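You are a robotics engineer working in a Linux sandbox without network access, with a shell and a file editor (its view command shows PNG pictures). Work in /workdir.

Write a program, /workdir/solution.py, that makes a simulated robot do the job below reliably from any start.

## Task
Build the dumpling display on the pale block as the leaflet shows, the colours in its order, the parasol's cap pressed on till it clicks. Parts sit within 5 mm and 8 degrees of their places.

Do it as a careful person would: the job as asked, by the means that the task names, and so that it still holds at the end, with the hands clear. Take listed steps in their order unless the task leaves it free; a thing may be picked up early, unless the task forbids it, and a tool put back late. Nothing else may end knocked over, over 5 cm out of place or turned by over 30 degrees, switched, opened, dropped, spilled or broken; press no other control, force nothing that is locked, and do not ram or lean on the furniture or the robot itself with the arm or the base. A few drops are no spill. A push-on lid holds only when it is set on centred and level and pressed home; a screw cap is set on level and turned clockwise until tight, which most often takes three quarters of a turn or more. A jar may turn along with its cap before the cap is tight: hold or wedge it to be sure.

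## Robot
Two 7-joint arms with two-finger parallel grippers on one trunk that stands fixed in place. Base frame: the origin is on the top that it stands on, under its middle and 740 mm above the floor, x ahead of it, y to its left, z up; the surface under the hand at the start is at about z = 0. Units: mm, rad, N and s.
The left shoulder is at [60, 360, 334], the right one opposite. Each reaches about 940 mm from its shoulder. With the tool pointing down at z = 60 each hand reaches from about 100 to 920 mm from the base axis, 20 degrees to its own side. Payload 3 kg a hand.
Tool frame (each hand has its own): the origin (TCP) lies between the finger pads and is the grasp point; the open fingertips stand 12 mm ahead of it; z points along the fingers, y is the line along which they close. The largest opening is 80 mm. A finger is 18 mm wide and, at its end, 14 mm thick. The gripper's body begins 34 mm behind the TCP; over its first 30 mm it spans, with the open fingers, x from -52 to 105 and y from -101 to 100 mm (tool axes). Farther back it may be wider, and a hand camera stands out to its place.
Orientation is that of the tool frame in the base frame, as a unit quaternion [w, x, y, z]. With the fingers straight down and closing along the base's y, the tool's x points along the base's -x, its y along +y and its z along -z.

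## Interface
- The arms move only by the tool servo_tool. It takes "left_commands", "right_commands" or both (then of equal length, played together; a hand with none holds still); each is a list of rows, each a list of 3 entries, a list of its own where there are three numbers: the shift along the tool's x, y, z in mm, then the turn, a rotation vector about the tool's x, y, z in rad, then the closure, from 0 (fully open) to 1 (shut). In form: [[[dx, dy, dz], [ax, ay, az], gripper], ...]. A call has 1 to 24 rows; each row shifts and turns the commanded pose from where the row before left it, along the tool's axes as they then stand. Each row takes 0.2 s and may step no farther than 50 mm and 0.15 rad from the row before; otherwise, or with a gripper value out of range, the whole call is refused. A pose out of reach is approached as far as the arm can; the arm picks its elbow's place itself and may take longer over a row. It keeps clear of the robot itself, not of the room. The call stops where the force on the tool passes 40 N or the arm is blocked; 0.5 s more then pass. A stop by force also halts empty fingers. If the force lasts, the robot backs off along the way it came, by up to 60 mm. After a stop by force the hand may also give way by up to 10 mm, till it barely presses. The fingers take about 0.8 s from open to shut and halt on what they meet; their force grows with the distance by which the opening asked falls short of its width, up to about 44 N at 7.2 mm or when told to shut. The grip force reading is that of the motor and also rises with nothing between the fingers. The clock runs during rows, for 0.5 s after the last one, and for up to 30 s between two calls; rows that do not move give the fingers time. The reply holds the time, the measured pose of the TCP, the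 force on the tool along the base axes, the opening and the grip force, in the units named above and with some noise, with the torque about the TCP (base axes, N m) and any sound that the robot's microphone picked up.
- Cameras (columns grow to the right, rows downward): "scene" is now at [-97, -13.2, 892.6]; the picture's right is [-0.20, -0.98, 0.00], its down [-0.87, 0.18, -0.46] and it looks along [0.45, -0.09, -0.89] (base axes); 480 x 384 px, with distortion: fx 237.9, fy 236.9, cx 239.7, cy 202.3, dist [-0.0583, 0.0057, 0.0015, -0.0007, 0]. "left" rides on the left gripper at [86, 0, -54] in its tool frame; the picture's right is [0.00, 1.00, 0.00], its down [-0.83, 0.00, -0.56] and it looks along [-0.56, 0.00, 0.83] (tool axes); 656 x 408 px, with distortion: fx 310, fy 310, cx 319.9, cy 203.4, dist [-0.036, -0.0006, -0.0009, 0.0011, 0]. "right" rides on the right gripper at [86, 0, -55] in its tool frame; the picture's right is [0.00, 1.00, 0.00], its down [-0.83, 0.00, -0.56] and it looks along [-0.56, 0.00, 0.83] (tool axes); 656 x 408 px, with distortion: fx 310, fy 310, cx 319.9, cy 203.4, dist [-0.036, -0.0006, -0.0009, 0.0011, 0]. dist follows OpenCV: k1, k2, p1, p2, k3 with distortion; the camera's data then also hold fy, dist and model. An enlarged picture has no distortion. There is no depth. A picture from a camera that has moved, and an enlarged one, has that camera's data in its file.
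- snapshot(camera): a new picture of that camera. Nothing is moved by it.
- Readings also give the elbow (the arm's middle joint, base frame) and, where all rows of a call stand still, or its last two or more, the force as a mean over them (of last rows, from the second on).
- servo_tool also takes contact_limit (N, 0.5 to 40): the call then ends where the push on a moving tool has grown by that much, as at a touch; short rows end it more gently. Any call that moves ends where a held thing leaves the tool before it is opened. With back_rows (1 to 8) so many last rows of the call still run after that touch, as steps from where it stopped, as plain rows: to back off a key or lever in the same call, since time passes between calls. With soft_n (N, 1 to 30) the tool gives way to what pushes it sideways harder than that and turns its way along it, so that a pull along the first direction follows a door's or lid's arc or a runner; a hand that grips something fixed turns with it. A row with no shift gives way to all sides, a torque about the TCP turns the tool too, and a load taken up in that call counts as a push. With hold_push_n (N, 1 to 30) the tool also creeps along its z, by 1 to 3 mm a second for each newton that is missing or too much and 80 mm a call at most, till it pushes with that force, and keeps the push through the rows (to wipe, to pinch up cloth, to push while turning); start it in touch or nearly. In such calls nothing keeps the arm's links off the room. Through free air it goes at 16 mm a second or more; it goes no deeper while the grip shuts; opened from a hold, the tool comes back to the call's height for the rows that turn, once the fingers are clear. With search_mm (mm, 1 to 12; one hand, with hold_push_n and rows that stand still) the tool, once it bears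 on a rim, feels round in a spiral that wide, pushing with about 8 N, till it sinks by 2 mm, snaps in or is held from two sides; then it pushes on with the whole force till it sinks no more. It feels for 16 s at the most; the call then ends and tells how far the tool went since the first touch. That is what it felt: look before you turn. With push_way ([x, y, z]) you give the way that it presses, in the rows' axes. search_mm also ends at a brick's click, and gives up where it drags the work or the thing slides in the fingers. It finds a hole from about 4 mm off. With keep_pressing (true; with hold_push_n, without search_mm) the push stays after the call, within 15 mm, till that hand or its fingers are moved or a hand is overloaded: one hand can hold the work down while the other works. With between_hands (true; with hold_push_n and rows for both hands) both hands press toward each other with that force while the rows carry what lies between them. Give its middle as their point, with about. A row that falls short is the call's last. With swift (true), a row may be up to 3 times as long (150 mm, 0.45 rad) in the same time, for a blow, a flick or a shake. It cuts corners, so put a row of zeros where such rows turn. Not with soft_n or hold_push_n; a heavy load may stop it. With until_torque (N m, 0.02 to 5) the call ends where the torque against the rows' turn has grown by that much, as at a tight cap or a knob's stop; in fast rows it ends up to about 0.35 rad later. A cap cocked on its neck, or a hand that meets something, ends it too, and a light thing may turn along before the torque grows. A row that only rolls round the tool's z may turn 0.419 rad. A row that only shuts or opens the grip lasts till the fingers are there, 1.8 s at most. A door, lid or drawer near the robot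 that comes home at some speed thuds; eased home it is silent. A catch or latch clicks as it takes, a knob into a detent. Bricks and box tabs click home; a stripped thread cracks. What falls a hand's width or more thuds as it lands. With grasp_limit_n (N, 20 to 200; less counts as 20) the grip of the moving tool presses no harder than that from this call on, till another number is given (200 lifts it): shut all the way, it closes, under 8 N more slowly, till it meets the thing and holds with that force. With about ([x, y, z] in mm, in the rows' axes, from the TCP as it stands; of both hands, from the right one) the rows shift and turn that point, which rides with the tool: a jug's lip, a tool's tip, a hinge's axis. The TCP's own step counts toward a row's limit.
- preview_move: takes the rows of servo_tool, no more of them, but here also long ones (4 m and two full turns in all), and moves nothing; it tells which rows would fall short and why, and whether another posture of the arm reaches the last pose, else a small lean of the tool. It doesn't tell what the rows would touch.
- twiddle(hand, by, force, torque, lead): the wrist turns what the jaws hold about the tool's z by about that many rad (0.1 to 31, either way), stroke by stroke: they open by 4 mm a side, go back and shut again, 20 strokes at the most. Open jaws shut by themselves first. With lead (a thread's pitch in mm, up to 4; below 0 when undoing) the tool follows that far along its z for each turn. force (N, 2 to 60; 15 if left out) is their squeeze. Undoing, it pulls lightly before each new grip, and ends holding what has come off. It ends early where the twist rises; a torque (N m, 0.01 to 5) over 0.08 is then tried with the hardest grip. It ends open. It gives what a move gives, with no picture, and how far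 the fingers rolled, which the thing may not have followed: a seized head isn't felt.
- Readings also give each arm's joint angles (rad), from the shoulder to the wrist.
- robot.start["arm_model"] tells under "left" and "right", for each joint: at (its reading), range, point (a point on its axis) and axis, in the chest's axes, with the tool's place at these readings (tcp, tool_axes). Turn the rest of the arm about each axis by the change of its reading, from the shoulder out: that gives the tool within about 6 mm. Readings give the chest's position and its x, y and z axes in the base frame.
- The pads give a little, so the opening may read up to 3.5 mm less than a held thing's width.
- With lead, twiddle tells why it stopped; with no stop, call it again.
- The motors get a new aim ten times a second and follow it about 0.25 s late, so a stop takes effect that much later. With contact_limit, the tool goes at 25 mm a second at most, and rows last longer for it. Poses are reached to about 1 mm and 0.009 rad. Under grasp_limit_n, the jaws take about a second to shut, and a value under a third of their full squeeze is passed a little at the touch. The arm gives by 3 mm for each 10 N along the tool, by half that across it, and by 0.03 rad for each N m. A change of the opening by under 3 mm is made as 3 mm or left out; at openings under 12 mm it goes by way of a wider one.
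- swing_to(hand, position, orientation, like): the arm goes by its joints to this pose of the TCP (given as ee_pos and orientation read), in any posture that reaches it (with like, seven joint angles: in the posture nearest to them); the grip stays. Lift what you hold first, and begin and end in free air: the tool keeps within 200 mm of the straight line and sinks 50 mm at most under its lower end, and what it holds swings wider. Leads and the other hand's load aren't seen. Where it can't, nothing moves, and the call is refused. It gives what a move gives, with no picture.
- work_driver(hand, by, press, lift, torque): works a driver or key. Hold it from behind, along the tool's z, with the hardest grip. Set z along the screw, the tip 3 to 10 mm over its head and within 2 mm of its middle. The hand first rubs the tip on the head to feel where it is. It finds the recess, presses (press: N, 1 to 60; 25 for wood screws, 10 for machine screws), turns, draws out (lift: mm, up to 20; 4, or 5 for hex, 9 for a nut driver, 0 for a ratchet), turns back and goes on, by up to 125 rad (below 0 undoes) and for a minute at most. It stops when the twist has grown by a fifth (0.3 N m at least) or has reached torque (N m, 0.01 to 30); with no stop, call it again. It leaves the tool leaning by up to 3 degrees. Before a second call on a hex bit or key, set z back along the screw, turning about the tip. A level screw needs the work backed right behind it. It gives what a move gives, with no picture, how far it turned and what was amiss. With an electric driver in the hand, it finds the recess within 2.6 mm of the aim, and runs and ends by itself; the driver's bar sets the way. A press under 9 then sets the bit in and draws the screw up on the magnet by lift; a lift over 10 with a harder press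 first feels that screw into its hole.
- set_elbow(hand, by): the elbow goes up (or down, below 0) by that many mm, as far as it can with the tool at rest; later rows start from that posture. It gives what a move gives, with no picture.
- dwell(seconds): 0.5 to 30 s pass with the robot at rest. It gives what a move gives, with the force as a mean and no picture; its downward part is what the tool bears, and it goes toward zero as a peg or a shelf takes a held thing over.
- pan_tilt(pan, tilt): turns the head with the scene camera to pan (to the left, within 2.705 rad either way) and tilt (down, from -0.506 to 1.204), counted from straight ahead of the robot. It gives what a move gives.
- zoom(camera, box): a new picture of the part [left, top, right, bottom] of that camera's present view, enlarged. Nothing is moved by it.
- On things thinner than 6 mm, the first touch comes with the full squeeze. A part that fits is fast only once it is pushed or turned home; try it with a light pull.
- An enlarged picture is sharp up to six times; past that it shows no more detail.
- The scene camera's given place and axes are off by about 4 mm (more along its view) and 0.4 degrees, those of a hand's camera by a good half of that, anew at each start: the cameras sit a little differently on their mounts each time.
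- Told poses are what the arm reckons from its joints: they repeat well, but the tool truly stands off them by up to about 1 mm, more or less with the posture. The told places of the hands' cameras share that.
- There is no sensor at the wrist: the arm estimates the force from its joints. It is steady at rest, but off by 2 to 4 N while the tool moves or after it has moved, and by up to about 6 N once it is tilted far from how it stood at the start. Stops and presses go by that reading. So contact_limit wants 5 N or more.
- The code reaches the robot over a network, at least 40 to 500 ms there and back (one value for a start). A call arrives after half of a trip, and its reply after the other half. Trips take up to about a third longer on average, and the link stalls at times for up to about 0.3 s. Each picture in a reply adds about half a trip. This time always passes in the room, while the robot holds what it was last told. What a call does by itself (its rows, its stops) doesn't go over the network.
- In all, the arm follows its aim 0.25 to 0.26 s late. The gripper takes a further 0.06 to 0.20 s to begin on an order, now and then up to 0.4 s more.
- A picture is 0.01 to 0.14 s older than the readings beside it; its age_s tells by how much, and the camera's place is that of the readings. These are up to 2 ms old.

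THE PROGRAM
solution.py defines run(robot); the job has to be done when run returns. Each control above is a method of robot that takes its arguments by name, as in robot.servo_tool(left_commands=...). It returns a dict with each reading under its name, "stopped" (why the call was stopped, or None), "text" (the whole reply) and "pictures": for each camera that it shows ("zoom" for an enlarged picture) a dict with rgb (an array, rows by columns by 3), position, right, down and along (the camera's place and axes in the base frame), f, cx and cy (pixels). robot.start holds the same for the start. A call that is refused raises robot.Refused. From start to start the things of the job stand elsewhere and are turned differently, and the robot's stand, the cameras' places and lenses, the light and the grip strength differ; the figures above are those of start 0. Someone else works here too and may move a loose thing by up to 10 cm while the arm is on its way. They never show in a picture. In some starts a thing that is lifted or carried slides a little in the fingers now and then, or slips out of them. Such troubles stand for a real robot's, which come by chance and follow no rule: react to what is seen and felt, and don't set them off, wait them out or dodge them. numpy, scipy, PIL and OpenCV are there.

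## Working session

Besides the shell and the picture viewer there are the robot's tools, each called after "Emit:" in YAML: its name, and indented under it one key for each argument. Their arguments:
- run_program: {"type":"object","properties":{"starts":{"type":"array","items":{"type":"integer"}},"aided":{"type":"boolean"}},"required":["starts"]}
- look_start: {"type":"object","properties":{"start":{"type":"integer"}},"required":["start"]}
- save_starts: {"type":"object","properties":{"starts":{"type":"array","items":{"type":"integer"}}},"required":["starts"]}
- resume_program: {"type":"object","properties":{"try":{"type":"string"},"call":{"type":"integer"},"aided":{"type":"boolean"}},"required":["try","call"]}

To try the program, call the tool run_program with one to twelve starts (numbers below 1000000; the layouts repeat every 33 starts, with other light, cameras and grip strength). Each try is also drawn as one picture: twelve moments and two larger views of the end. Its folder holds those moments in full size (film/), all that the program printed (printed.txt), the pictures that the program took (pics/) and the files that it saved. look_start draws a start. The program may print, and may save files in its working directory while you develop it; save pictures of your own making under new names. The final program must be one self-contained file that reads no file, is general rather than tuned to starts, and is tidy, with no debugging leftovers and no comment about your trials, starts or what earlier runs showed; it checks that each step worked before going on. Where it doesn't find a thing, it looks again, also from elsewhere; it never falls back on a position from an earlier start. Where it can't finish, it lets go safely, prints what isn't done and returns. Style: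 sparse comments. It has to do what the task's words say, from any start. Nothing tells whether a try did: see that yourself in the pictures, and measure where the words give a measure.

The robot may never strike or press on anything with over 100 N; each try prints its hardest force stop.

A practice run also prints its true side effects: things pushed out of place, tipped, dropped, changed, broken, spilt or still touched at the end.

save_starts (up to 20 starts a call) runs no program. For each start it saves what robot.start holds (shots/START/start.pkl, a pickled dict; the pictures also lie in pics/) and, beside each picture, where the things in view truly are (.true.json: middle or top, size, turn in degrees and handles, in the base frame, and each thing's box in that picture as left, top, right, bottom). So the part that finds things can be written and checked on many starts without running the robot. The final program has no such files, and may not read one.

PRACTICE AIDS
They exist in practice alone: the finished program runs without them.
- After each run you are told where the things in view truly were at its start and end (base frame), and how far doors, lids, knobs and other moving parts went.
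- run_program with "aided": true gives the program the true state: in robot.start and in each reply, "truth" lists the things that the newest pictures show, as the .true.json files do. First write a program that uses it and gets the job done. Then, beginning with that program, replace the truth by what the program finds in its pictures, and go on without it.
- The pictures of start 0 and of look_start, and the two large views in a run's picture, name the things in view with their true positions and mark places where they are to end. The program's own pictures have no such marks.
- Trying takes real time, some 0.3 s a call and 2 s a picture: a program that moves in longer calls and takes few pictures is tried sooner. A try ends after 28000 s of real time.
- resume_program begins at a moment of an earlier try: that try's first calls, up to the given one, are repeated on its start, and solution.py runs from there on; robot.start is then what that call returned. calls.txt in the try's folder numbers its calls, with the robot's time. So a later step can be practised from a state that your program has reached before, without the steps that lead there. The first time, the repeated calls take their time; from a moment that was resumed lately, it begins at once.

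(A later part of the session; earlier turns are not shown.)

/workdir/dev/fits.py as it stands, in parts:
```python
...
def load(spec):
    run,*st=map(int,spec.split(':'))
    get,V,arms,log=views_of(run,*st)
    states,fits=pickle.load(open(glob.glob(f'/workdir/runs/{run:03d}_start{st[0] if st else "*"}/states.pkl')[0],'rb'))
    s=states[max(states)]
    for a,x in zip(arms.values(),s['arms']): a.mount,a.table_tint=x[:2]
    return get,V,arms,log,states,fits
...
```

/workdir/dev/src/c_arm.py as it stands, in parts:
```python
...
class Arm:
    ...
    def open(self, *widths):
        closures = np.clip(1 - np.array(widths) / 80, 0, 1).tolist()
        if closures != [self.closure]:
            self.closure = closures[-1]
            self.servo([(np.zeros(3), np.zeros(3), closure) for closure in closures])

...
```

```bash
cd /workdir; sed -n 331,640p dev/src/g_job.py
```

```text
        solids = self.solids([part])
        own = [(T @ piece, half) for piece, half in part.shape.solids]
        arms = sorted(self.arms, key=lambda arm: norm(spot(T) - arm.shoulder))
        options = [(grasp.bias + 3 * k + sum(1.5 + 3 * (g is grasp) for a, g in part.failed if a is arm), arm, grasp)
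                   for k, arm in enumerate(arms) for grasp in part.kind.grasps]
        for cost, arm, grasp in sorted(options, key=lambda option: option[0]):
            if cost > best[0] - 2:
                break
            legs = []
            for (routes, mates), around in ((self.taking(part, T, grasp.tool), solids + own),
                                            (self.giving(part, base, seat, grasp.tool), solids)):
                legs.append((routes, tightness(routes, grasp.opening, around, self.solids(mates)), around))
                cost += legs[-1][1].min()
            for routes, rough, around in legs:
                if cost >= best[0] - 1:
                    cost = np.inf
                    break
                cost += rate(arm, routes, rough - rough.min(), around, self.other(arm).parked)[0].min()
            if cost < best[0]:
                best = cost, arm, grasp
        return best

    # ---- handling parts

    def check_hold(self, arm):
        if arm.width < arm.grasp.width / 2:
            part, arm.held = arm.held, None
            raise Trouble(f"the {part.name} slipped out")

    def approach(self, arm, part, grasp):
        """Hovers over a part and measures; gives its pose, turned as it is to be gripped."""
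        arm.open(grasp.opening)
        for _ in range(3):
            planned = part.pose
            routes, mates = self.taking(part, planned, grasp.tool)
            turn = part.turns[self.go(arm, routes, grasp.opening, mates)]
            around = deck_around(planned) if part.base else apply(planned, Z * 10) + ring(22, 0)
            view = self.look(arm, np.vstack([*part.hulls(), around]))
            if part is self.cap and not part.base and self.turn_about(view, part):
                raise Awkward("the cap points the other way")
            self.refit(view, part, spot(planned))
            if part.shape is DUMPLING and is_other_colour(view, part.kind, part.pose):
                raise Trouble(f"this is no {part.name}")
            if near(planned @ turn @ grasp.tool, part.pose @ turn @ grasp.tool, 7, 8):
                break
        return part.pose @ turn

    def grip(self, arm, part, grasp):
        T = self.approach(arm, part, grasp)
        goal = shift(z=-grasp.sink) @ T @ grasp.tool
        touched = arm.slide(*[shift(z=height) @ goal for height in (HOVER - 12, 4, 2, 0)], step=7, contact_limit=9)
        short = norm(spot(arm.pose) - spot(goal)) > 3.5
        if not short:
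            arm.open(0)
        if not -3 < arm.width - grasp.width < 1.5:
            arm.open(grasp.opening)
            arm.slide(shift(z=HOVER) @ goal)
            part.offered = False
            raise (Awkward if short and not touched else Trouble)(f"the fingers did not get the {part.name}")
        arm.held, arm.grasp, arm.in_hand = part, grasp, inv(arm.pose) @ T
        part.base = part.seat = None
        arm.heard_click = False

    def take(self, arm, part, grasp):
        self.grip(arm, part, grasp)
        arm.slide(*[shift(z=height) @ arm.pose for height in (6, 14, 28, HOVER)])
        self.check_hold(arm)

    def aim(self, arm, base, seat):
        """Hovers over a seat and measures; gives the tool's pose for letting go and the way up from there."""
        part = arm.held
        for _ in range(3):
            routes, mates = self.giving(part, base, seat, inv(arm.in_hand))
            self.check_hold(arm)
            best = self.go(arm, routes, arm.grasp.opening, mates)
            self.check_hold(arm)
            T, depth = self.entry(part, base, seat)
            self.refit_held(arm)
            if base:
                view = self.look(arm, np.vstack([deck_around(T), *(base.hulls() if base in self.parts else ())]))
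                self.refit(view, base, spot(T))
            T, depth = self.entry(part, base, seat)
            goal = T @ part.turns[best] @ inv(arm.in_hand)
            if near(goal, routes[best, 0], 8, 5):
                break
        return goal, T[:3, 2] if base else Z, depth

    def give(self, arm, base, seat):
        part = arm.held
        for attempt in range(7):
            goal, up, depth = self.aim(arm, base, seat)
            turn = 2.4 * attempt
            goal = shift(*np.array([np.cos(turn), np.sin(turn)]) * .3 * max(0, attempt - 1)) @ goal
            arm.settle(pose(up * (depth + 6)) @ goal, spot(arm.in_hand), .8 if part.shape is DUMPLING else .3)
            self.check_hold(arm)
            part.offered |= base is part.home[0]
            seated = not (part.shape is DUMPLING and base)
            arm.slide(pose(up * -3 * seated) @ goal, step=3 if seated else 5, contact_limit=8)
            self.check_hold(arm)
            if (spot(arm.pose) - spot(goal)) @ up < max(depth / 3, 4):
                break
            arm.slide(pose(up * (depth + 26)) @ goal)
        else:
            raise Trouble(f"the {part.name} does not go in")
        self.release(arm, base, seat, max(depth + 26, HOVER))

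    def press_cap(self, arm):
        for force in 20, 32:
            if not arm.heard_click:
                arm.slide(pose(self.pole.pose[:3, 2] * -16) @ arm.pose, step=1.5, contact_limit=force)
        self.clicked = arm.heard_click

    def tops_off(self, part, base):
        return base in self.parts and part is [rider for rider in self.parts if rider.home[0] is base][-1]

    def straighten(self, arm, base):
        """Sticks and pole can lean in the block; the last part on them serves to stand them up.

        A loaded stick doesn't balance, so it is rocked over to rest just past upright on a wall of its slot.
        """
        home = spot(arm.held.place)
        across = base.place[:3, 1] * np.sign((spot(arm.pose @ arm.in_hand) - home) @ base.place[:3, 1])
        upright = base.place @ inv(base.pose) @ arm.pose
        for offset in (3.5, -1.8) if base.kind is STICKS else (0,):
            miss = (home + across * offset - spot(upright @ arm.in_hand)) * [1, 1, 0]
            arm.slide(pose(miss) @ upright, step=2, contact_limit=8)
        base.base, base.seat = base.home

    def release(self, arm, base, seat, rise):
        part = arm.held
        if part is self.cap and base and not self.clicked:
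            self.press_cap(arm)
        if self.tops_off(part, base):
            self.straighten(arm, base)
        arm.let_go()
        part.base, part.seat = base, seat
        arm.slide(pose((base.pose[:3, 2] if base else Z) * rise) @ arm.pose)

    def confirm(self, arm, part):
        """Checks that a part sits where it was put, and tells how far it is beside its place in the display."""
        around = deck_around(part.pose) if part.base else spot(part.pose) + ring(20, 0)
        view = self.look(arm, np.vstack([*part.hulls(), around]))
        if part.base:
            with contextlib.suppress(Trouble):
                self.refit(view, part.base, spot(part.pose))
        T, support = self.fit(view, part)
        if support < SURE or norm(spot(T) - spot(part.pose)) > 5 or angle(T[:3, 2], part.pose[:3, 2]) > 6:
            raise Trouble(f"the {part.name} is not seen in its place")
        if part.base in self.fixtures:
            part.pose = T
        middle = Z * part.shape.length / 2
        return norm((apply(T, middle) - apply(part.place, middle))[:2])

    def finish(self, arm, part, grasp):
        """Confirms a part, and takes hold of it again while its stack leans or the cap has not clicked."""
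        base, seat = part.base, part.seat
        for attempt in range(4):
            viewer = arm
            if part is self.cap and base:  # from the side, the pole's lean doesn't show well
                self.park(arm)
                viewer = min(self.arms, key=lambda arm: norm(spot(arm.pose) - spot(part.pose)))
            leaning = self.confirm(viewer, part) > 3.4 and self.tops_off(part, base)
            loose = part is self.cap and base and not self.clicked
            if attempt == 3 or not (leaning or loose):
                break
            self.grip(arm, part, grasp)
            self.release(arm, base, seat, HOVER)
        if loose:
            raise Trouble("the cap did not click")

    def move(self, part, base, seat):
        _, arm, grasp = self.choose(part, part.pose, base, seat)
        origin = part.base, part.seat
        try:
            if not arm:
                raise Trouble(f"there is no way to bring the {part.name} to its place")
            self.park(self.other(arm))
            if base and part.base is base:
                self.approach(arm, part, grasp)
            else:
                self.take(arm, part, grasp)
                self.give(arm, base, seat)
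            self.finish(arm, part, grasp)
        except Trouble as trouble:
            part.failed.append((arm, grasp))
            if arm and arm.held:
                self.put_back(arm, *origin)
            if not isinstance(trouble, Awkward):
                part.base = part.seat = None
            raise

    def put_back(self, arm, base, seat):
        with contextlib.suppress(Trouble):
            self.give(arm, base, seat)
        for _ in range(3):
            with contextlib.suppress(Trouble):
                self.set_down(arm)
        if arm.held:
            raise Hopeless(f"the {arm.held.name} can't be put down")

    def free_places(self, count):
        """Places on the bare table, the roomiest first."""
        places = self.ground(40)
        places = places[(places[:, 0] > 180) & (np.abs(places[:, 1]) < 480) & (places[:, 2] == 0)]
        space = sum(clearance(np.c_[places + Z * 20, np.full(len(places), radius)][:, None], self.solids()[1:])
                    for radius in (30, 60, 90))
        merits = space - norm(places - [350, 0, 0], axis=1) / 20
        return places[peaks(merits - merits.min(), places, 90, count)]

    def set_down(self, arm):
        if not arm.held:
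            return
        level = pose(-apply(arm.pose, spot(arm.in_hand))) @ arm.pose
        lowest = min(apply(level @ arm.in_hand, np.vstack(arm.held.shape.corners))[:, 2].min(),
                     carry(level, hand_spheres(arm.width))[:, 2].min() - 10)
        goals = (pose(self.free_places(8) - Z * lowest)[:, None] @ turns(30) @ level).reshape(-1, 4, 4)
        best = self.go(arm, pose(np.outer([0, 1], Z * 26)) @ goals[:, None], arm.grasp.opening)
        self.give(arm, None, goals[best] @ arm.in_hand)

    @contextlib.contextmanager
    def supposing(self, parts):
        """For planning: as if these parts were at home."""
        before = [(part.base, part.seat) for part in parts]
        for part in parts:
            part.base, part.seat = part.home
        yield
        for part, place in zip(parts, before):
            part.base, part.seat = place

    def restage(self, part):
        """Lays a part elsewhere if that is easier than bringing it home from where it lies, when its turn comes."""
        earlier = [other for other in self.parts[:self.parts.index(part)] if not other.done]
        with self.supposing(earlier):
            limit = self.choose(part, part.pose, *part.home)[0] - 3
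            if earlier and limit > EASY:
                limit = min(limit, self.choose(part, part.pose, None, part.pose)[0] / 2, 28)
        if limit < EASY or self.choose(part, part.pose, None, part.pose)[0] >= 2 * limit:
            return
        rests = part.kind.rests
        for place in self.free_places(5):
            stages = [pose(place) @ rest for rest in rests[::1 + len(rests) // 13]]
            with self.supposing(earlier):
                costs = [self.choose(part, stage, *part.home)[0] for stage in stages]
            for i in np.argsort(costs)[:4]:
                if costs[i] < EASY and self.choose(part, part.pose, None, stages[i])[0] < limit:
                    return self.move(part, None, stages[i])

    def look_ahead(self):
        """Moves canopy and cap while there is still room to get at them."""
        for part in self.canopy, self.cap:
            if part.base is None and part.seat is not None:
                try:
                    self.restage(part)
                except Trouble as trouble:
                    print(f"{part.name}: {trouble}")

    def swap_for_easier(self, part):
        """Of loose parts that are alike, one that is hard to get at waits till its neighbours are gone."""
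        twins = [twin for twin in self.parts if twin.kind is part.kind and twin.base is None and twin.seat is not None]
        if len(twins) > 1 and self.choose(part, part.pose, *part.home)[0] > EASY:
            twin = min(twins, key=lambda twin: self.choose(twin, twin.pose, *part.home)[0])
            part.seat, part.failed, twin.seat, twin.failed = twin.seat, twin.failed, part.seat, part.failed

    def install(self, part):
        for _ in range(8):
            try:
                if part.seat is None:
                    self.survey([part])
                if part.seat is None:
                    raise Hopeless(f"the {part.name} is not to be found")
                if part.base is None:
                    self.swap_for_easier(part)
                    self.restage(part)
                self.move(part, *part.home)
                part.done = True
                return
            except Trouble as trouble:
                print(f"{part.name}: {trouble}")
        raise Hopeless(f"the {part.name} could not be put in its place")

    def leave(self):
        for arm in self.arms:
            with contextlib.suppress(Trouble):
                self.set_down(arm)
                self.park(arm)


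def run(robot):
    job = Job(robot)
    try:
        job.get_bearings()
        for _, parts in itertools.groupby(job.parts, lambda part: part.shape):
            job.look_ahead()
            for part in parts:
                job.install(part)
    except (Trouble, Hopeless, robot.Refused) as trouble:
        print(f"Stopped: {trouble}. Not done:", ", ".join(part.name for part in job.parts if not part.done))
    job.leave()
```

```bash
cd /workdir; cat dev/st.py dev/lay.py dev/why.py dev/build.sh dev/sum.sh dev/tr.sh dev/all.sh dev/drops.sh; ls dev; ls | head -30; ls runs 2>/dev/null | tail -12
```

```text
import sys; sys.path.insert(0,'/workdir')
from dev.fits import *
def job_at(spec,key,call=None):
    run,*st=map(int,spec.split(':'))
    d=glob.glob(f'/workdir/runs/{run:03d}_start{st[0] if st else "*"}')[0]
    s0,log=pickle.load(open(d+'/log.pkl','rb'))[:2]; states,fits=pickle.load(open(d+'/states.pkl','rb'))
    j=Job(Rb(s0)); s=states[key]; T=j.fixtures+j.parts
    for t,(b,seat,done) in zip(T,s['things']): t.base,t.seat,t.done=None if b is None else T[b],seat,done
    for a,x in zip(j.arms,s['arms']): a.mount,a.table_tint,a.parked,a.closure=x
    j.walls,j.room=s['walls'],s['room']
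    r=[l[2] for l in log[:call or key] if isinstance(l[2],dict) and 'left_ee_pos' in l[2]][-1]
    for a in j.arms: a.read(r)
    return j
import sys; sys.path.insert(0,'/workdir')
from dev.fits import *
import time
LAY=pickle.load(open('/workdir/dev/layouts.pkl','rb'))
def layout(n):
    s0,s,r=LAY[n]; j=Job(Rb(s0)); T=j.fixtures+j.parts
    for t,(b,seat,done) in zip(T,s['things']): t.base,t.seat,t.done=None if b is None else T[b],seat,done
    for a,x in zip(j.arms,s['arms']): a.mount,a.table_tint,a.parked,a.closure=x; a.read(r)
    j.walls=s['walls']; j.room=room(*j.walls)
    return j
def gname(g): return f"{np.degrees(np.arctan2(-g.tool[2,0],-g.tool[2,2])):.0f}"+('e' if g.width==40 else '') if g else ''
def upto(j,k):
    for p in j.parts[:k]: p.base,p.seat=p.home; p.done=True
import sys; sys.path.insert(0,'/workdir')
from dev.lay import *
def why(j,p,arm,top=6,leg='take',grasps=None):
    solids=j.solids([p]); own=[(p.pose@piece,half) for piece,half in p.shape.solids] if leg=='take' else []; out=[]
    for n,g in enumerate(grasps or p.kind.grasps):
        routes,mates=j.taking(p,p.pose,g.tool) if leg=='take' else j.giving(p,*p.home,g.tool)
        body,fingers=np.split(hand_spheres(g.opening),[len(HAND)])
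        gb=clearance(carry(routes,body),solids+own).min(1); gf=clearance(carry(routes,fingers),solids).min(1)
        best=[]
        for i in np.flatnonzero((gb>-8)&(gf>-4)):
            seeds=arm.seeds(routes[[i],0])[0]
            q,re=arm.solve(np.repeat(routes[[i],0],len(seeds),0),seeds,25); q=q[re]
            if not len(q): continue
            q2,re=arm.solve(np.repeat(routes[[i],-1],len(q),0),q,15)
            tr,tb=np.minimum(robot_clearance(arm,q,HAND,solids,j.other(arm).parked),robot_clearance(arm,q2,HAND,solids,j.other(arm).parked))
            for k in np.flatnonzero(re):
                sl=min(arm.slack(q[k]),arm.slack(q2[k]))
                best.append((min(gb[i],2.5*gf[i],tr[k],tb[k],(sl-.09)*100),gb[i],gf[i],tr[k],tb[k],sl,n,i,q[k],routes[i,0]))
        if best: out.append(max(best,key=lambda x:x[0]))
    for b in sorted(out,key=lambda x:-x[0])[:top]: print(arm.side,'min,body,fing,room,robot,slack,grasp,turn',np.round(b[:8],2),b[8].round(1),'tilt',round(angle(b[9][:3,2],-Z)),spot(b[9]).round())
#!/bin/bash
# build.sh [final | FOLDER CALL]
cd /workdir
if [ "$1" = final ]; then python3 -c "
import glob
open('solution.py','w').write('\n\n'.join(open(f).read().strip('\n')+'\n' for f in sorted(glob.glob('dev/src/[a-z]_*.py'))))"; exit; fi
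cat dev/src/[a-z]_*.py dev/rec.py dev/tail.py > solution.py
if [ "$1" = survey ]; then sed -i "s/^SURVEY = False/SURVEY = True/" solution.py; elif [ -n "$1" ]; then sed -i "s/^RESUME = None/RESUME = ('$1', $2)/" solution.py; fi
python3 -m py_compile solution.py
#!/bin/bash
# sum.sh RUN [START...] : one line per run with the notable events
for d in /workdir/runs/$1_start${2:-*}; do echo; echo "== ${d##*_}"; sed 's/np.float64//g; s/np.int64//g; s/array//g; s/  */ /g; s/ dumpling//g; s/\[ /[/g' $d/trace.txt | awk '
/INSTALL/{printf " |%s:%s",$4,$1; n=$4; next}
/ take /{printf " %s",toupper(substr($5,1,1)); next}
/SURVEY/{printf " SURVEY"; next}
/beside/{if(n>=12&&n<=15||n>=18) printf " b%s",$4; next}
/held d/{s=$0; gsub(/[][]/," ",s); split(s,a," "); if(a[5]^2+a[6]^2+a[7]^2>9||a[8]^2+a[9]^2+a[10]^2>9) printf " SLID@%s(%s,%s,%s;%s,%s,%s)",$1,a[5],a[6],a[7],a[8],a[9],a[10]; next}
/STOP/{s=$0; sub(/.*off/,"",s); gsub(/[][]/," ",s); split(s,a," "); if(a[3]>6&&n<19||$4=="None") printf " S%s",a[3]; next}
/refused/{printf " ref"; next}
/!!/{sub(/ [0-9]+s !!/,""); printf " [%s]",$0}'; done; echo
grep -v -e '  found [gbwyp][rhei]' /workdir/runs/$1*/trace.txt | sed 's/np.float64//g; s/np.int64//g; s/array//g; s/  */ /g; s/ dumpling//' | cut -c1-150
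export OMP_NUM_THREADS=1 OPENBLAS_NUM_THREADS=1; cd /workdir
echo ${@:-$(seq 0 32)} | tr ' ' '\n' | xargs -P2 -I{} sh -c 'python3 - {} < dev/all.py' | sort -n
#!/bin/bash
# drops.sh 'python dict' SEED
cd /workdir; dev/build.sh $3 $4; python3 - "$1" "$2" <<'P'
import sys
s=open('solution.py').read().replace("DROPS, SEED = {}, 0",f"DROPS, SEED = {sys.argv[1]}, {sys.argv[2]}"); open('solution.py','w').write(s)
P
python3 -m py_compile solution.py
all.py
all.sh
base0.py
build.sh
drops.sh
ed.py
ev.py
fake.py
fits.py
lay.py
layouts.pkl
lib.py
mk.py
mont.py
probe1.py
probe2.py
rec.py
src
src_0027
st.py
sum.sh
survey1.py
t1.py
t2.py
t3.py
t4.py
t5.py
t6.py
tail.py
tr.sh
vis0.py
why.py
__pycache__
dev
pics
runs
shots
solution.py
start0
029_start49
030_start49
031_start12
031_start20
031_start28
032_start12
032_start20
032_start27
032_start28
032_start49
032_start51
032_start55
```

```bash
cd /workdir; dev/sum.sh 032 | cut -c1-1800; cat dev/tail.py
```

```text
== start12
 SURVEY R |0:61 R [69 DROP at [353.1 -166.7 191.3]] [71 give the stick slipped out] SURVEY R [95 grip the stick is not where it was] SURVEY L [120 grip the stick is not where it was] SURVEY R [145 grip the stick is not where it was] SURVEY L [170 grip the stick is not where it was] SURVEY R [195 grip the stick is not where it was] SURVEY L [220 grip the stick is not where it was] SURVEY L [245 grip the stick is not where it was] [245 HOPELESS the stick could not be put in its place] |1:245 R |2:264 R [271 DROP at [357.8 -101.3 187.4]] [273 give the stick slipped out] SURVEY R [305 grip the stick is not where it was] SURVEY L [338 grip the stick is not where it was] SURVEY R [371 grip the stick is not where it was] SURVEY L [404 grip the stick is not where it was] SURVEY R [437 grip the stick is not where it was]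 SURVEY L [470 grip the stick is not where it was] SURVEY R [503 grip the stick is not where it was] [503 HOPELESS the stick could not be put in its place] |3:503 R |5:519 L [527 DROP at [420.8 219.7 115. ]] [529 give the brown slipped out] SURVEY L |7:572 L [580 DROP at [466.5 197.6 113.2]] [582 give the brown slipped out] SURVEY SURVEY SURVEY SURVEY SURVEY SURVEY SURVEY [780 HOPELESS the brown could not be put in its place]
== start20
 SURVEY |0:47 R |1:64 R [70 DROP at [397.6 -190.2 190.4]] [72 give the stick slipped out] SURVEY L [105 give no room for the left hand] [105 give no room for the left hand] SURVEY SURVEY SURVEY SURVEY SURVEY [263 HOPELESS the stick could not be put in its place] |2:263 R SLID@271(0.8,-0.8,-0.7;-0.4,-0.4,3.) |3:278 R [284 DROP at [367.5 -244. 190.6]] [286 give the stick slipped out] SURVEY SURVEY R [338 grip the stick is not where it was] SURVEY R [367 grip the stick is not where it was] SURVEY L [396 grip the stick is not where it was] SURVEY R [423 grip the stick is not where it was] SURVEY SURVEY R [478 grip the stick is not where it was] [478 HOPELESS the stick could not be put in its place] |4:478 L [486 DROP at [350.1 331.9 108.1]] [488 give the green slipped out] SURVEY R |6:531 R [539 DROP at [297.3 156.1 142.9]] [541 give the green slipped out] SURVEY L
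== start27
 SURVEY |0:46 R |1:63 R |2:79 R SLID@87(0.6,0.8,-1.;-0.9,-0.4,3.4) |3:94 R S22.4 |16:119 R [128 DROP at [379.8 47.6 137.9]] [130 give the sign slipped out] SURVEY SURVEY SURVEY SURVEY SURVEY SURVEY SURVEY [283 HOPELESS the sign could not be put in its place] |17:283 R [290 DROP at [410.8 -223.9 230.7]] [292 give the pole slipped out] SURVEY L SLID@325(23.2,-0.4,-54.7;-0.2,-20.1,0.1) [326 give no room for the left hand] [326 give no room for the left hand] L [339 grip the pole is not where it was] SURVEY R [368 grip no room for the right hand] SURVEY L [396 grip the pole is not where it was] SURVEY R S9.4 [425 grip the fingers did not get the pole] SURVEY R S16.8 [455 grip the fingers did not get the pole] [455 HOPELESS the pole could not be put in its place]
== start28
 SURVEY R SLID@55(1.6,0.9,-0.5;0.,-4.9,-0.1) |0:62 R |1:81 R |2:98 R |3:115 R |16:133 R [141 DROP at [369.6 26.5 217.7]] [143 give the sign slipped out] SURVEY L |17:198 R [206 DROP at [399.6 -204.9 228.2]] [208 give the pole slipped out] SURVEY L [238 grip the pole is not where it was] SURVEY L [272 grip the pole is not where it was] SURVEY L [305 grip the pole is not where it was] SURVEY L [338 grip the pole is not where it was] SURVEY L [368 grip the pole is not where it was] SURVEY L [398 grip the pole is not where it was] SURVEY L [431 grip the pole is not where it was] [431 HOPELESS the pole could not be put in its place]
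== start49
 SURVEY |0:49 R |1:65 R |2:79 R |3:96 R |16:113 R |17:132 R |18:149 R [155 grip the canopy is not where it was] SURVEY L SLID@192(1.3,0.7,3.5;-0.4,-0.4,0.2) b4.2 |19:199 R ref ref [204 grip no room for the right hand] R ref [205 grip no room for the right hand] R ref [206 grip no room for the right hand] R ref [207 grip no room for the right hand] R ref [208 grip no room for the right hand] R ref [209 grip no room for the right hand] R ref [210 grip no room for the right hand] R ref [211 grip no room for the right hand] [211 HOPELESS the cap could not be put in its place]
== start51
 SURVEY |0:45 R |1:62 R |2:78 R SLID@86(-1.1,0.7,-1.3;-0.8,-0.6,3.3) S9.4 |3:93 R S22. S22.7 |16:121 R [131 swing the right arm was stopped on its way] [131 give the right arm was stopped on its way] [131 give the sign slipped out] SURVEY L [159 grip the fingers did not get the sign] SURVEY R [188 grip the fingers did not get the sign] SURVEY R S13.3 S12.8 S13.3 S26.4 S25. SLID@264(0.9,0.3,-7.5;0.1,-6.5,-0.1) S25. SLID@274(-6.8,-0.4,-6.5;0.2,-6.4,0.1) [275 give no room for the right hand] R [287 grip no room for the right hand] SURVEY L [319 grip the fingers did not get the sign] SURVEY L [344 grip the sign is not where it was] [344 HOPELESS the sign could not be put in its place] |17:344 R |18:361 R b0.4 |19:378 SURVEY SURVEY SURVEY SURVEY SURVEY SURVEY SURVEY [507 HOPELESS the cap could not be put in its place]
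== start55
 SURVEY |0:50 R |1:67 R |2:81 R |3:98 R |4:114 L |5:131 L |6:146 L |7:161 R

RESUME = None
SURVEY = False
import os
DROPS, SEED = {}, 0
np.set_printoptions(precision=1, suppress=True, linewidth=200)
def six(T): return np.r_[spot(T), np.degrees(rotvec_of(T))]
_run = run
def run(robot):
    r = Rec(robot); out = open('trace.txt', 'w'); states = {}; fits = []
    base0 = 0
    if RESUME:
        folder, base0 = RESUME
        s0 = pickle.load(open(f'/workdir/runs/{folder}/log.pkl', 'rb'))[0]
        r.start = dict(s0, **{k: v for k, v in robot.start.items() if k != 'pictures'})
    def now():
        for l in r.log[::-1]:
            if isinstance(l[2], dict) and 't' in l[2]: return l[2]['t']
        return 0
    def say(*a): print(len(r.log) + base0, f'{now():.0f}s', *a, file=out, flush=True)
    def wrap(cls, name, before=None, after=None):
        f = getattr(cls, name)
        def g(*a, **k):
            c = before(*a, **k) if before else None
            try: v = f(*a, **k)
            except Trouble as e:
                say('  !!', name, e); raise
            if after: after(c, v, *a, **k)
            return v
        setattr(cls, name, g)
    def fit_after(c, v, j, view, thing, *a, **k):
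        fits.append((len(r.log) + base0, thing.name, c, v[0], v[1]))
        if not quiet: say('   fit', thing.name, f'{v[1]:.2f}', 'd', spot(v[0]) - spot(c), np.degrees(rotvec_of(v[0] @ inv(c))))
    quiet = []
    wrap(Job, 'fit', lambda j, v, t, *a, **k: t.pose, fit_after)
    wrap(Job, 'find_loose', lambda *a: quiet.append(1), lambda c, v, j, vs, ps: (quiet.clear(), [say('  found', p.name, None if p.seat is None else (spot(p.pose), p.pose[:3, 2])) for p in ps]))
    wrap(Job, 'find_fixtures', None, lambda c, v, j, vs: say(' fixtures', *[f'{t.name} {None if t.seat is None else six(t.pose)[[0, 1, 5]]}' for t in j.fixtures], j.walls))
    def held_after(c, v, j, a):
        fits.append((len(r.log) + base0, a.held.name, a.pose @ c, a.pose @ a.in_hand, -1))
        say('   held', 'd', spot(a.in_hand) - spot(c), np.degrees(rotvec_of(a.in_hand @ inv(c))))
    wrap(Job, 'refit_held', lambda j, a: a.in_hand, held_after)
    def save_state(j, *a):
        T = j.fixtures + j.parts
        states[len(r.log) + base0] = dict(things=[(None if t.base is None else T.index(t.base), t.seat, getattr(t, 'done', 0)) for t in T],
            arms=[(a.mount, a.table_tint, a.parked, a.closure) for a in j.arms], walls=j.walls, room=j.room)
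    wrap(Job, 'install', lambda j, p: (save_state(j), say('INSTALL', j.parts.index(p), p.name)))
    wrap(Job, 'look_ahead', save_state)
    wrap(Job, 'grip', lambda j, a, p, g: say(' take', p.name, a.side, six(g.tool), 'at', spot(p.pose)), lambda c, v, j, a, p, g: say(' took w', a.width, 'inhand', six(a.in_hand)))
    wrap(Job, 'give', lambda j, a, b, s: say(' give', a.held.name, b and b.name))
    wrap(Job, 'confirm', None, lambda c, v, j, a, p: say('   beside', round(v, 1), 'base', None if p.base is None else (inv(j.block.pose) @ p.base.pose)[:2, 2] * 57.3))
    wrap(Job, 'survey', lambda j, n: say('SURVEY', len(n)))
    wrap(Job, 'get_bearings', None, lambda c, v, j: say('mounts', *[a.mount * [1, 1, 1, 57, 57, 57] for a in j.arms], 'block', six(j.block.pose)))
    wrap(Arm, 'settle', None, lambda c, v, a, g, p, w: say('   settled', apply(a.pose, p) - apply(g, p)))
    def slide_after(c, v, a, *g, **k):
        if 'contact_limit' in k or v: say('   slide', k.get('contact_limit'), 'STOP' if v else '', 'off', spot(a.pose) - spot(g[-1]), 'F', r.log[-1][2][a.side + '_contact_force'], 'w', a.width, r.log[-1][2].get('heard', ''))
    wrap(Arm, 'slide', None, slide_after)
    wrap(Arm, 'swing', None, lambda c, v, a, q, *g: v or say('   refused', a.side, np.round(q * 10), spot(a.tcp(q))))
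    if RESUME:
        _install = Job.install; Job.install = lambda j, p: p.done or _install(j, p)
        def get_bearings(j):
            s = pickle.load(open(f'/workdir/runs/{folder}/states.pkl', 'rb'))[0][base0]; T = j.fixtures + j.parts
            for t, (b, seat, done) in zip(T, s['things']): t.base, t.seat, t.done = None if b is None else T[b], seat, done
            for a, x in zip(j.arms, s['arms']): a.mount, a.table_tint, a.parked, a.closure = x
            j.walls, j.room = s['walls'], s['room']
        Job.get_bearings = get_bearings
    start = int(os.getcwd().split('start')[-1].split('_')[0])
    if start in DROPS:
        drops, skips = map(list, DROPS[start]); rng = np.random.default_rng(start + SEED); _give = Job.give; _inst = Job.install
        def give(j, arm, base, seat):
            p = arm.held
            if j.parts.index(p) in drops and base is p.home[0]:
                drops.remove(j.parts.index(p)); s = rng.uniform(.15, .8); d = (spot(p.place) - spot(arm.pose @ arm.in_hand)) * [1, 1, 0]
                top = j.giving(p, *p.home, inv(arm.in_hand))[0][0, -1, 2, 3]
                for extra in (0, 40, 80, 120):
                    try: j.go(arm, (pose(d * s + Z * ((top - arm.pose[2, 3]) * s + extra)) @ arm.pose)[None, None], arm.grasp.opening); break
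                    except Trouble: pass
                say('  !! DROP at', spot(arm.pose)); step = arm.pose[:3, :3].T @ (unit(d) * 12 + Z * 4)
                arm.servo([(step, np.zeros(3), 1 - (arm.grasp.width + 6) / 80)] * 3); arm.servo([(np.zeros(3), np.zeros(3), 1.)])
            _give(j, arm, base, seat)
        def inst(j, p):
            if j.parts.index(p) in skips or p.home[0] in j.parts and not p.home[0].done: return
            try: _inst(j, p)
            except Hopeless as e: say('  !! HOPELESS', e)
        Job.give, Job.install = give, inst
    if SURVEY:
        def halt(j):
            save_state(j); raise Hopeless('survey only')
        Job.look_ahead = halt
    try: _run(r)
    finally:
        for k, l in enumerate(r.log):
            if isinstance(l[2], dict) and 'heard' in l[2]: print('heard', k + 1 + base0, l[2]['heard'])
        r.save(); pickle.dump((states, fits), open('states.pkl', 'wb')); print('robot time', round(now()))
```

```bash
cd /workdir; dev/tr.sh 032_start51 | awk '$1>=119 && $1<=135'; sed -n 120,133p runs/032_start51/calls.txt | cut -c1-260; echo; dev/tr.sh 025_start13 | grep -B14 -m1 'slipped'; cat dev/fits.py dev/rec.py
```

```text
121 191s fit block 0.59 d [ 0.3 1. -0. ] [ 0. 0. -0.]
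121 191s fit stick 0.86 d [ 0. -0.7 -0. ] [ 0. 0.7 -0. ]
121 191s beside 1.1 base [0. 0.]
121 191s INSTALL 16 sign
121 191s take sign right [ -8. 0. 74. 0. 180. 0.] at [ 413.9 -286.9 17.1]
125 217s fit rack 0.56 d [ 1.1 -0.3 0. ] [0. 0. 0.2]
125 217s fit sign 0.79 d [-0.1 -0.1 0. ] [ 0.4 -0.1 -0.1]
126 220s slide 9 off [ 0.2 0.9 -0.1] F [0.7, 0.4, -1.4] w 24.3 
127 222s took w 5.4 inhand [ -9.1 -0.4 74.3 0.2 179.8 0.1]
128 223s give sign block
131 237s !! swing the right arm was stopped on its way
131 237s !! give the right arm was stopped on its way
131 237s give sign rack
131 237s !! give the sign slipped out
131 237s SURVEY 1
135 240s fixtures block [359. 4.8 -90.1] leaflet [ 621.6 -104.9 -1.4] tray [401.7 358.6 -85.6] rack [ 380.8 -329.4 -93.5] ((745.7458818722882), (600))
120 191.4 s servo_tool
121 191.4 s zoom
122 209.3 s servo_tool
123 215.9 s swing_to
124 216.9 s swing_to
125 217.0 s zoom
126 220.4 s servo_tool
127 221.6 s servo_tool
128 222.9 s servo_tool
129 229.2 s swing_to
130 233.4 s swing_to
131 237.3 s swing_to
132 239.6 s swing_to
133 239.6 s snapshot

322 499s fit block 0.87 d [ 0. -0.4 -0.1] [0. 0. 0.]
322 499s fit stick 0.73 d [ 0.2 0.4 -0.1] [-0.3 -0.2 -0. ]
322 499s fit green 0.86 d [ 0.1 -0.1 -1.7] [ 0.1 0.3 -0. ]
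322 499s beside 0.9 base [-0.3 -0.2]
322 499s INSTALL 16 sign
323 505s take sign right [ -8. 0. 74. 173.9 -0. 46.6] at [ 437.8 -265.8 18. ]
326 509s fit rack 0.62 d [ 1.9 -0.1 -0.1] [0. 0. 0.1]
326 509s fit sign 0.86 d [-0.4 -0.1 0. ] [-0.2 -0.3 -0.4]
327 512s slide 9 off [ 0.1 -0. 0.5] F [2.3, 0.9, 1.1] w 26.2 
328 513s took w 5.8 inhand [-30.2 0.1 68.6 173.8 0.1 46.3]
329 515s give sign block
331 518s !! swing the right arm was stopped on its way
331 518s !! give the right arm was stopped on its way
331 518s give sign rack
331 518s !! give the sign slipped out
# python3 - RUN[:START] CALL[:k] ... : draws the fits made on these calls
import sys; sys.path.insert(0,'/workdir')
from dev.lib import *
def load(spec):
    run,*st=map(int,spec.split(':'))
    get,V,arms,log=views_of(run,*st)
    states,fits=pickle.load(open(glob.glob(f'/workdir/runs/{run:03d}_start{st[0] if st else "*"}/states.pkl')[0],'rb'))
    s=states[max(states)]
    for a,x in zip(arms.values(),s['arms']): a.mount,a.table_tint=x[:2]
    return get,V,arms,log,states,fits
SH=dict(stick=STICK,sign=SIGN,pole=POLE,canopy=CANOPY,cap=CAP,**FIXTURES)
def tile(ims,w=3,out='/tmp/o.png'):
    ims=ims+[ims[0]*0]*(-len(ims)%w); cv2.imwrite(out,np.vstack([np.hstack(ims[i:i+w]) for i in range(0,len(ims),w)]))
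if __name__=='__main__':
    get,V,arms,log,states,fits=load(sys.argv[1]); ims=[]; b0=min(states) if min(states)>100 else 0
    for c in map(int,sys.argv[2:]):
        v=get(c-b0); F=[f for f in fits if f[0]==c]
        if len(F)>4:
            print(c,[(round(f[4],2),f[3][:3,2].round(1).tolist()) for f in F]); F=[max(F,key=lambda f:f[4])]
        im=show(v,[(SH.get(n,DUMPLING),T) for _,n,T0,T,s in F],k=1)
        im=cv2.resize(im,(656,408)); cv2.putText(im,f'{c} '+' '.join(f'{n[:6]} {s:.2f}' for _,n,_,_,s in F),(5,20),0,.6,(255,255,0),2); ims.append(im)
    tile(ims,2 if len(ims)<=4 else 3)


# ---- dev only
import pickle, time
class Rec:
    def __init__(s, robot):
        s.robot = robot; s.start = robot.start; s.Refused = robot.Refused; s.log = []; s.t0 = time.time()
    def __getattr__(s, name):
        def call(**kw):
            t = time.time()
            try:
                r = getattr(s.robot, name)(**kw)
            except s.robot.Refused as e:
                s.log.append((name, kw, str(e), time.time() - t)); raise
            c = dict(r); c['pictures'] = {k: dict(v, rgb=cv2.imencode('.png', v['rgb'])[1]) for k, v in r.get('pictures', {}).items()}
            s.log.append((name, kw, c, time.time() - t))
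            return r
        return call
    def save(s):
        pickle.dump((s.start, s.log), open('log.pkl', 'wb'))
        print('calls', len(s.log), 'real', round(time.time() - s.t0), 'in calls', round(sum(l[3] for l in s.log)))
```

```bash
cd /workdir; python3 - <<'E'
import pickle
for d,cs in (('032_start51',(129,130,131,132)),('025_start13',(330,331,332))):
    s0,log=pickle.load(open(f'runs/{d}/log.pkl','rb'))[:2]
    for c in cs:
        n,kw,r,t=log[c-1]
        print(d,c,n,{k:v for k,v in kw.items() if k in('position',)}, r if isinstance(r,str) else (r['stopped'],r['right_ee_pos'],r['right_gripper_width'],r['right_contact_force'],r.get('heard'), r['text'][:300]))
E
```

```text
032_start51 129 swing_to {'position': [417.74309484466403, -87.01670730434512, 449.9999999999999]} (None, [417.6, -86.6, 450.5], 5.1, [1.2, -0.7, -1.4], None, 't: 229.2\nleft_ee_pos: [399.9, 340.2, 600.2]\nleft_orientation: [-0.208, 0.0, 0.978, 0.002]\nleft_contact_force: [0.6, -1.5, -0.3]\nleft_wrist_torque: [0.16, 0.1, -0.21]\nleft_gripper_width: 0.0\nleft_grip_force: 27.8\nleft_joint angles: [0.138, -0.295, -0.072, 1.644, 0.007, 2.21, 0.079]\nleft_elbow: [48.2,')
032_start51 130 swing_to {'position': [359.66746419798295, 158.1082398457139, 132.44760783449703]} ('stopped (right hand): the held thing left the tool; the commanded pose is now the measured one', [358.6, 159.8, 134.8], 0.0, [1.1, -0.4, -0.5], None, 't: 233.4\nleft_ee_pos: [399.9, 340.2, 600.2]\nleft_orientation: [-0.208, 0.0, 0.978, 0.002]\nleft_contact_force: [0.9, -1.2, -0.4]\nleft_wrist_torque: [0.13, 0.13, -0.2]\nleft_gripper_width: 0.0\nleft_grip_force: 28.0\nleft_joint angles: [0.138, -0.295, -0.072, 1.644, 0.007, 2.21, 0.079]\nleft_elbow: [48.2,')
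032_start51 131 swing_to {'position': [417.6, -86.6, 450.5]} (None, [417.7, -86.9, 450.6], 0.0, [1.0, -1.3, -0.3], None, 't: 237.3\nleft_ee_pos: [399.9, 340.2, 600.2]\nleft_orientation: [-0.208, 0.0, 0.978, 0.002]\nleft_contact_force: [0.6, -0.8, 0.3]\nleft_wrist_torque: [0.11, 0.07, -0.18]\nleft_gripper_width: 0.0\nleft_grip_force: 27.8\nleft_joint angles: [0.138, -0.295, -0.072, 1.644, 0.007, 2.21, 0.079]\nleft_elbow: [48.2,')
032_start51 132 swing_to {'position': [400.0, -340.0, 600.0]} (None, [399.9, -340.3, 600.0], 0.0, [0.1, -0.6, 0.3], None, 't: 239.6\nleft_ee_pos: [399.9, 340.1, 600.2]\nleft_orientation: [-0.208, 0.0, 0.978, 0.002]\nleft_contact_force: [0.4, -0.7, 0.1]\nleft_wrist_torque: [0.1, 0.05, -0.18]\nleft_gripper_width: 0.0\nleft_grip_force: 27.8\nleft_joint angles: [0.138, -0.295, -0.072, 1.644, 0.007, 2.21, 0.079]\nleft_elbow: [48.2, ')
025_start13 330 swing_to {'position': [397.68042488338926, 147.75645007650246, 188.62435627526193]} ('stopped (right hand): the held thing left the tool; the commanded pose is now the measured one', [486.8, -62.0, 178.8], 0.0, [0.5, -1.1, 1.5], None, 't: 516.6\nleft_ee_pos: [399.8, 340.8, 600.4]\nleft_orientation: [-0.208, 0.001, 0.978, -0.001]\nleft_contact_force: [-0.3, 0.9, -0.6]\nleft_wrist_torque: [0.09, 0.05, -0.26]\nleft_gripper_width: 43.2\nleft_grip_force: 0.1\nleft_joint angles: [0.096, -0.293, -0.04, 1.642, 0.017, 2.21, 0.063]\nleft_elbow: [48')
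025_start13 331 swing_to {'position': [436.6, -257.4, 147.5]} (None, [436.5, -258.0, 147.3], 0.0, [1.3, 2.0, -1.0], None, 't: 518.3\nleft_ee_pos: [400.3, 339.3, 600.3]\nleft_orientation: [-0.208, 0.002, 0.978, -0.001]\nleft_contact_force: [-1.4, 1.0, 0.1]\nleft_wrist_torque: [0.03, -0.07, -0.3]\nleft_gripper_width: 43.2\nleft_grip_force: 0.0\nleft_joint angles: [0.096, -0.293, -0.04, 1.642, 0.017, 2.21, 0.065]\nleft_elbow: [48.')
025_start13 332 servo_tool {} (None, [436.6, -257.8, 147.2], 0.0, [0.5, 0.6, 1.0], None, 't: 519.5\nleft_ee_pos: [400.2, 339.5, 600.2]\nleft_orientation: [-0.208, 0.002, 0.978, -0.001]\nleft_contact_force: [-1.4, 1.0, -0.1]\nleft_mean force: [-1.46, 1.0, -0.06]\nleft_wrist_torque: [0.03, -0.06, -0.3]\nleft_gripper_width: 0.0\nleft_grip_force: 16.7\nleft_joint angles: [0.096, -0.293, -0.04, 1.642')
```

```bash
cd /workdir; for f in runs/0[12][0-9]_start*/trace.txt runs/03*_start*/trace.txt; do sed 's/np.float64//g; s/np.int64//g; s/array//g; s/  */ /g; s/ dumpling//g; s/\[ /[/g' $f | awk -v f=$(basename $(dirname $f)) '/ take /{p=$4; g=$0; sub(/ at.*/,"",g); sub(/.*\[/,"",g); n++} /held d/{s=$0; gsub(/[][]/," ",s); split(s,a," "); if(a[5]^2+a[6]^2+a[7]^2>20||a[8]^2+a[9]^2+a[10]^2>36) print f,$1,$2,p,"["g,a[5],a[6],a[7],"|",a[8],a[9],a[10]} /slipped out/&&/give/{print f,$1,$2,p,"OUT"}'; done | uniq | grep -v '^03[12].*OUT' | head -60; cat runs/0[12][0-9]_start*/trace.txt | grep -c ' took '
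```

```text
019_start11 115 165s stick [0. 0. 134. 115.4 -88.5 47.8] 1.2 4.3 1.4 | -0.3 0.5 -0.7
021_start6 119 197s stick [0. 0. 134. -127.3 127.3 0. ] 3.3 -1.5 9.7 | 0.4 -0.1 -0.1
022_start6 119 199s stick [0. 0. 128. -90. 155.9 0. ] 0.3 0.1 10.6 | -0.1 -0.3 6.6
022_start6 370 614s sign [-8. 0. 74. 0. 165. 0.] 14.7 -0.1 11.6 | -0. 9.2 -0.
022_start6 373 616s sign [-8. 0. 74. 0. 165. 0.] -5.7 -0.7 2.1 | 0.1 -2.9 -0.2
023_start9 99 176s stick [0. 0. 128. -127.3 127.3 0. ] 1.4 -1.1 6.2 | 0.3 0.5 1.3
025_start13 331 518s sign OUT
025_start16 138 220s stick [0. 0. 128. -90. 155.9 0. ] -0.1 -0.2 -0.9 | -0. -0.6 6.2
025_start18 68 108s stick [0. 0. 128. 119.3 -119.3 15.7] -0.9 2.1 5.6 | -0.2 -0.3 0.1
025_start18 325 524s sign [-8. 0. 74. 173.9 -0. 46.6] -1.7 1. 7.8 | -0. 2.6 -0.9
025_start18 328 526s sign [-8. 0. 74. 173.9 -0. 46.6] -15.4 -0.9 -3.1 | 0.1 -10.2 0.7
032_start27 325 658s pole [0. 8. 166.4 59.2 -59.2 75.2] 23.2 -0.4 -54.7 | -0.2 -20.1 0.1
032_start51 264 453s sign [-0. 12.9 67.8 80.2 -80.2 61.5] 0.9 0.3 -7.5 | 0.1 -6.5 -0.1
032_start51 274 460s sign [-0. 12.9 67.8 80.2 -80.2 61.5] -6.8 -0.4 -6.5 | 0.2 -6.4 0.1
286
```

```bash
cd /workdir; dev/tr.sh 032_start49 | awk '$1>=149 && $1<=206' | grep -v 'fit \|found' ; python3 - <<'E'
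import pickle,numpy as np
s0,log=pickle.load(open(f'runs/032_start49/log.pkl','rb'))[:2]
for c in range(200,206):
    n,kw,r,t=log[c-1]
    print(c,n,{k:np.round(v,2).tolist() for k,v in kw.items() if k in('position','like')}, r if isinstance(r,str) else (r['stopped'],r['right_ee_pos']))
E
```

```text
149 267s beside 0.4 base [0. 0.]
149 267s INSTALL 18 canopy
149 267s take canopy right [ 0. 0. 36.3 -0. -135. -0. ] at [ 217. -257. 0.]
155 292s !! grip the canopy is not where it was
155 292s SURVEY 1
161 298s fixtures block [358.2 -94.2 -89.9] leaflet [625.4 -85.3 -0.2] tray [339.7 255.7 -79. ] rack [ 455.2 -441.5 -72.6] ((749.5369607490959), (692)
181 298s take canopy left [ 0. 0. 33.5 0. 180. 0. ] at [ 231.9 -182. 0. ]
186 342s slide 9 off [ 0.1 -0. -0.1] F [0.2, 0.3, 2.0] w 29.1 
187 344s took w 16.2 inhand [ 0. -0.4 33.5 0. -180. -0.5]
188 345s give canopy pole
192 350s held d [1.3 0.7 3.5] [-0.4 -0.4 0.2]
195 353s settled [ 0.2 0.1 -0.6]
196 358s slide 8 off [ 0.7 -1. 3.1] F [-0.9, -0.1, 6.8] w 16.2 
199 361s beside 4.2 base [-0.1 0.5]
199 361s INSTALL 19 cap
200 383s take cap right [ -0. 8.2 15.8 107.9 107.9 -33. ] at [ 109.1 -445.6 8. ]
204 386s refused right [-12. 1. 5. 30. -4. 11. 0.] [ 124. -451.1 71.2]
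204 386s refused right [-12. 1. 5. 30. -4. 11. 0.] [ 124. -451.1 71.2]
204 386s !! grip no room for the right hand
204 386s take cap right [ -0. 8.2 15.8 107.9 107.9 -33. ] at [ 109.1 -445.6 8. ]
205 386s refused right [-11. 1. 5. 30. -3. 11. 0.] [ 124. -451.1 71.2]
205 386s !! grip no room for the right hand
205 386s take cap right [ -0. 8.2 15.8 107.9 107.9 -33. ] at [ 109.1 -445.6 8. ]
206 386s refused right [-11. 1. 5. 30. -3. 11. 0.] [ 124. -451.1 71.2]
206 386s !! grip no room for the right hand
206 386s take cap right [ -0. 8.2 15.8 107.9 107.9 -33. ] at [ 109.1 -445.6 8. ]
200 swing_to {'position': [400.0, 340.0, 600.0], 'like': [-0.01, -0.29, 0.05, 1.64, 0.03, 2.21, 0.04]} (None, [400.1, -339.9, 600.1])
201 servo_tool {} (None, [400.0, -339.9, 600.0])
202 swing_to {'position': [123.98, -451.07, 71.16], 'like': [-1.18, 0.14, 0.5, 2.96, -0.35, 1.05, 0.05]} it found no way there; nothing moved
203 swing_to {'position': [377.18, -500.49, 276.12], 'like': [-0.53, -0.08, 0.23, 2.31, -0.17, 1.63, 0.06]} (None, [377.7, -500.4, 276.2])
204 swing_to {'position': [123.98, -451.07, 71.16], 'like': [-1.18, 0.14, 0.5, 2.96, -0.35, 1.05, 0.05]} it found no way there; nothing moved
205 swing_to {'position': [123.98, -451.07, 71.16], 'like': [-1.14, 0.13, 0.47, 2.96, -0.35, 1.05, 0.04]} it found no way there; nothing moved
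```

```bash
cd /workdir; cat dev/probe2.py | head -60; cat dev/ed.py
```

```text
np.set_printoptions(precision=1,suppress=True)
def run(robot):
    s=pickle.load(open('/workdir/shots/3/start.pkl','rb'))
    r=Rec(robot); r.start=dict(s,**robot.start)
    try: go(r)
    finally: r.save()
def say(a,tag):
    print(len(a.robot.log),tag,'t',a.reply['t'],spot(a.pose),'w',a.width,'F',a.force,(a.reply['stopped'] or '')[:90], [l for l in a.reply['text'].split('\n') if 'sound' in l or 'heard' in l or 'click' in l])
def shot(a,P=None,k=3):
    a.robot.snapshot(camera=a.side)
    if P is not None:
        v=apply(inv(a.pose),P)-[86,0,-54.5]; v=np.array([[0,1,0],[-.826,0,-.563],[-.563,0,.826]])@v
        u=v[:2]/v[2]*310+[320,203]; w=np.array([328,204])/k; u=np.clip(u,w,[656,408]-w)
        a.robot.zoom(camera=a.side,box=[int(x) for x in (*(u-w),*(u+w))])
block=shift(360,-95)@spin(Z,-90); rack=shift(415,-437)@spin(Z,-81)
W=dict(room=[box(np.eye(4),3000,3000,-100,0),box(shift(0,-790),3000,220,0,2000),box(shift(830),220,3000,0,2000),box(shift(-30),200,130,0,1000),box(shift(601,-83),200,430,0,265),drum(shift(60,360),80,0,140),drum(shift(60,-360),80,0,140)],
 block=[box(block,360,96,0,32)],rack=[box(rack,180,110,0,32)],sign=SIGN.solids(rack@RACK_SIGN),pole=POLE.solids(rack@RACK_POLE),canopy=CANOPY.solids(shift(230,-71)))
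for k in (1,2,3): W[k]=STICK.solids(rack@RACK_STICKS[k]@spin(X,1.6))
def solids(*skip): return [s for k,v in W.items() if k not in skip for s in v]
def oth(a):
    o=ARMS[1-ARMS.index(a)]; return np.vstack([o.spheres(o.q),carry(o.pose,hand_spheres(80))])
def goto(a,works,rise,opening,load=NO_LOAD,skip=(),bias=0):
    works=np.array(works); routes=np.stack([shift(z=h)@works for h in (0,rise/2,rise)],1)
    t=time.time(); c,q=rate(a,routes,hand_spheres(opening),solids(*skip),oth(a),bias); i=c.argmin(); assert np.isfinite(c[i])
    way=find_way(a,q[i],np.vstack([hand_spheres(opening),load]),solids(*skip) if len(load) else solids(),oth(a)); print('plan',i,c[i].round(2),q[i].round(2),len(way),round(time.time()-t,1))
    for w in way[:-1]: a.swing(a.tcp(w),w)
    a.swing(routes[i,-1],q[i]); return works[i]
def pick(a,name,shape,T,grasps,opening,rise=100):
    a.open(opening); G=goto(a,grasps,rise,opening,skip=(name,)); shot(a,spot(G))
    a.slide(shift(z=30)@G); a.slide(G,step=8,contact_limit=10); say(a,'down'); a.open(0); say(a,'shut')
    inh=inv(a.pose)@T; a.slide(shift(z=30)@a.pose,step=6); say(a,'out'); a.slide(shift(z=90)@a.pose); del W[name]
    return inh,carry(inh,shape.spheres())
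def go(r):
    global ARMS
    ARMS=L,R=Arm(r,'left'),Arm(r,'right'); R.closure=1
    P=R.pose
    R.slide(shift(z=-32)@P,step=2,contact_limit=18); say(R,'in18'); shot(R,(360,-7,32),5)
    for off,opt in (((1,0),{}),((0,-1.5),{}),((0,1),dict(soft_n=4))):
        R.slide(shift(*off,0)@P,step=10); say(R,'up')
        R.slide(shift(*off,-32)@P,step=2,contact_limit=18,**opt); say(R,f'in {off} {opt}')
    R.open(24); R.slide(shift(z=80)@R.pose); W[0]=STICK.solids(block@STICK_SLOTS[0])
    goto(R,[tool_pose((430,-380,620))],1,36)
    T=shift(260,-209,8)@spin(Z,-91)@spin(Y,90)@shift(z=-10); W['cap']=CAP.solids(T)
    inh,load=pick(L,'cap',CAP,T,[tool_pose((260,-211,15),89,10)],36)
    ci,cl=inh,load; goto(L,[tool_pose((430,380,620))],1,16)
    T=rack@RACK_POLE
    inh,load=pick(R,'pole',POLE,T,[tool_pose(apply(T,[0,0,168]),y) for y in (0,15,-15)],26)
    D=block@POLE_HOLE
    G=goto(R,[D@spin(Z,y)@inv(inh) for y in range(0,360,15)],40,8,load); shot(R,spot(D)+Z*35,4)
    R.slide(shift(z=26)@G); R.slide(shift(z=-6)@G,step=2,contact_limit=18); say(R,'pole in'); print(apply(R.pose,spot(inh)))
    R.open(26); R.slide(shift(z=80)@R.pose); shot(R,spot(D)+Z*170); W['pole']=POLE.solids(D)
    # canopy
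    T=shift(230,-71)
    inh,load=pick(R,'canopy',CANOPY,T,[tool_pose((230,-71,34),y) for y in range(0,360,15)],36)
    C=D@shift(z=COLLAR-18)
    G=goto(R,[C@spin(Z,y)@inv(inh) for y in range(0,360,15)],90,16,load); shot(R,spot(R.pose),2)
    H=shift(z=110)@G@shift(-60); R.slide(H); shot(R,spot(D)+Z*170); R.slide(shift(z=110)@G,shift(z=40)@G)
    R.slide(shift(z=-8)@G,step=2,contact_limit=8); say(R,'canopy on'); print(apply(R.pose,spot(inh))); shot(R)
    R.open(36); R.slide(shift(z=80)@R.pose); shot(R,spot(D)+Z*170); W['canopy']=CANOPY.solids(C)
    goto(R,[tool_pose((430,-380,620))],1,36)
A,B,C,D,E_,F,G=[f'/workdir/dev/src/{n}.py' for n in 'a_geom b_parts c_arm d_plan e_vision f_find g_job'.split()]
def sub(f,a,b,new):
    s=open(f).read(); i=s.index(a); j=s.index(b,i) if b else len(s); open(f,'w').write(s[:i]+new+s[j:])
def rep(f,a,new):
    s=open(f).read(); assert a in s,(f,a); open(f,'w').write(s.replace(a,new))
```

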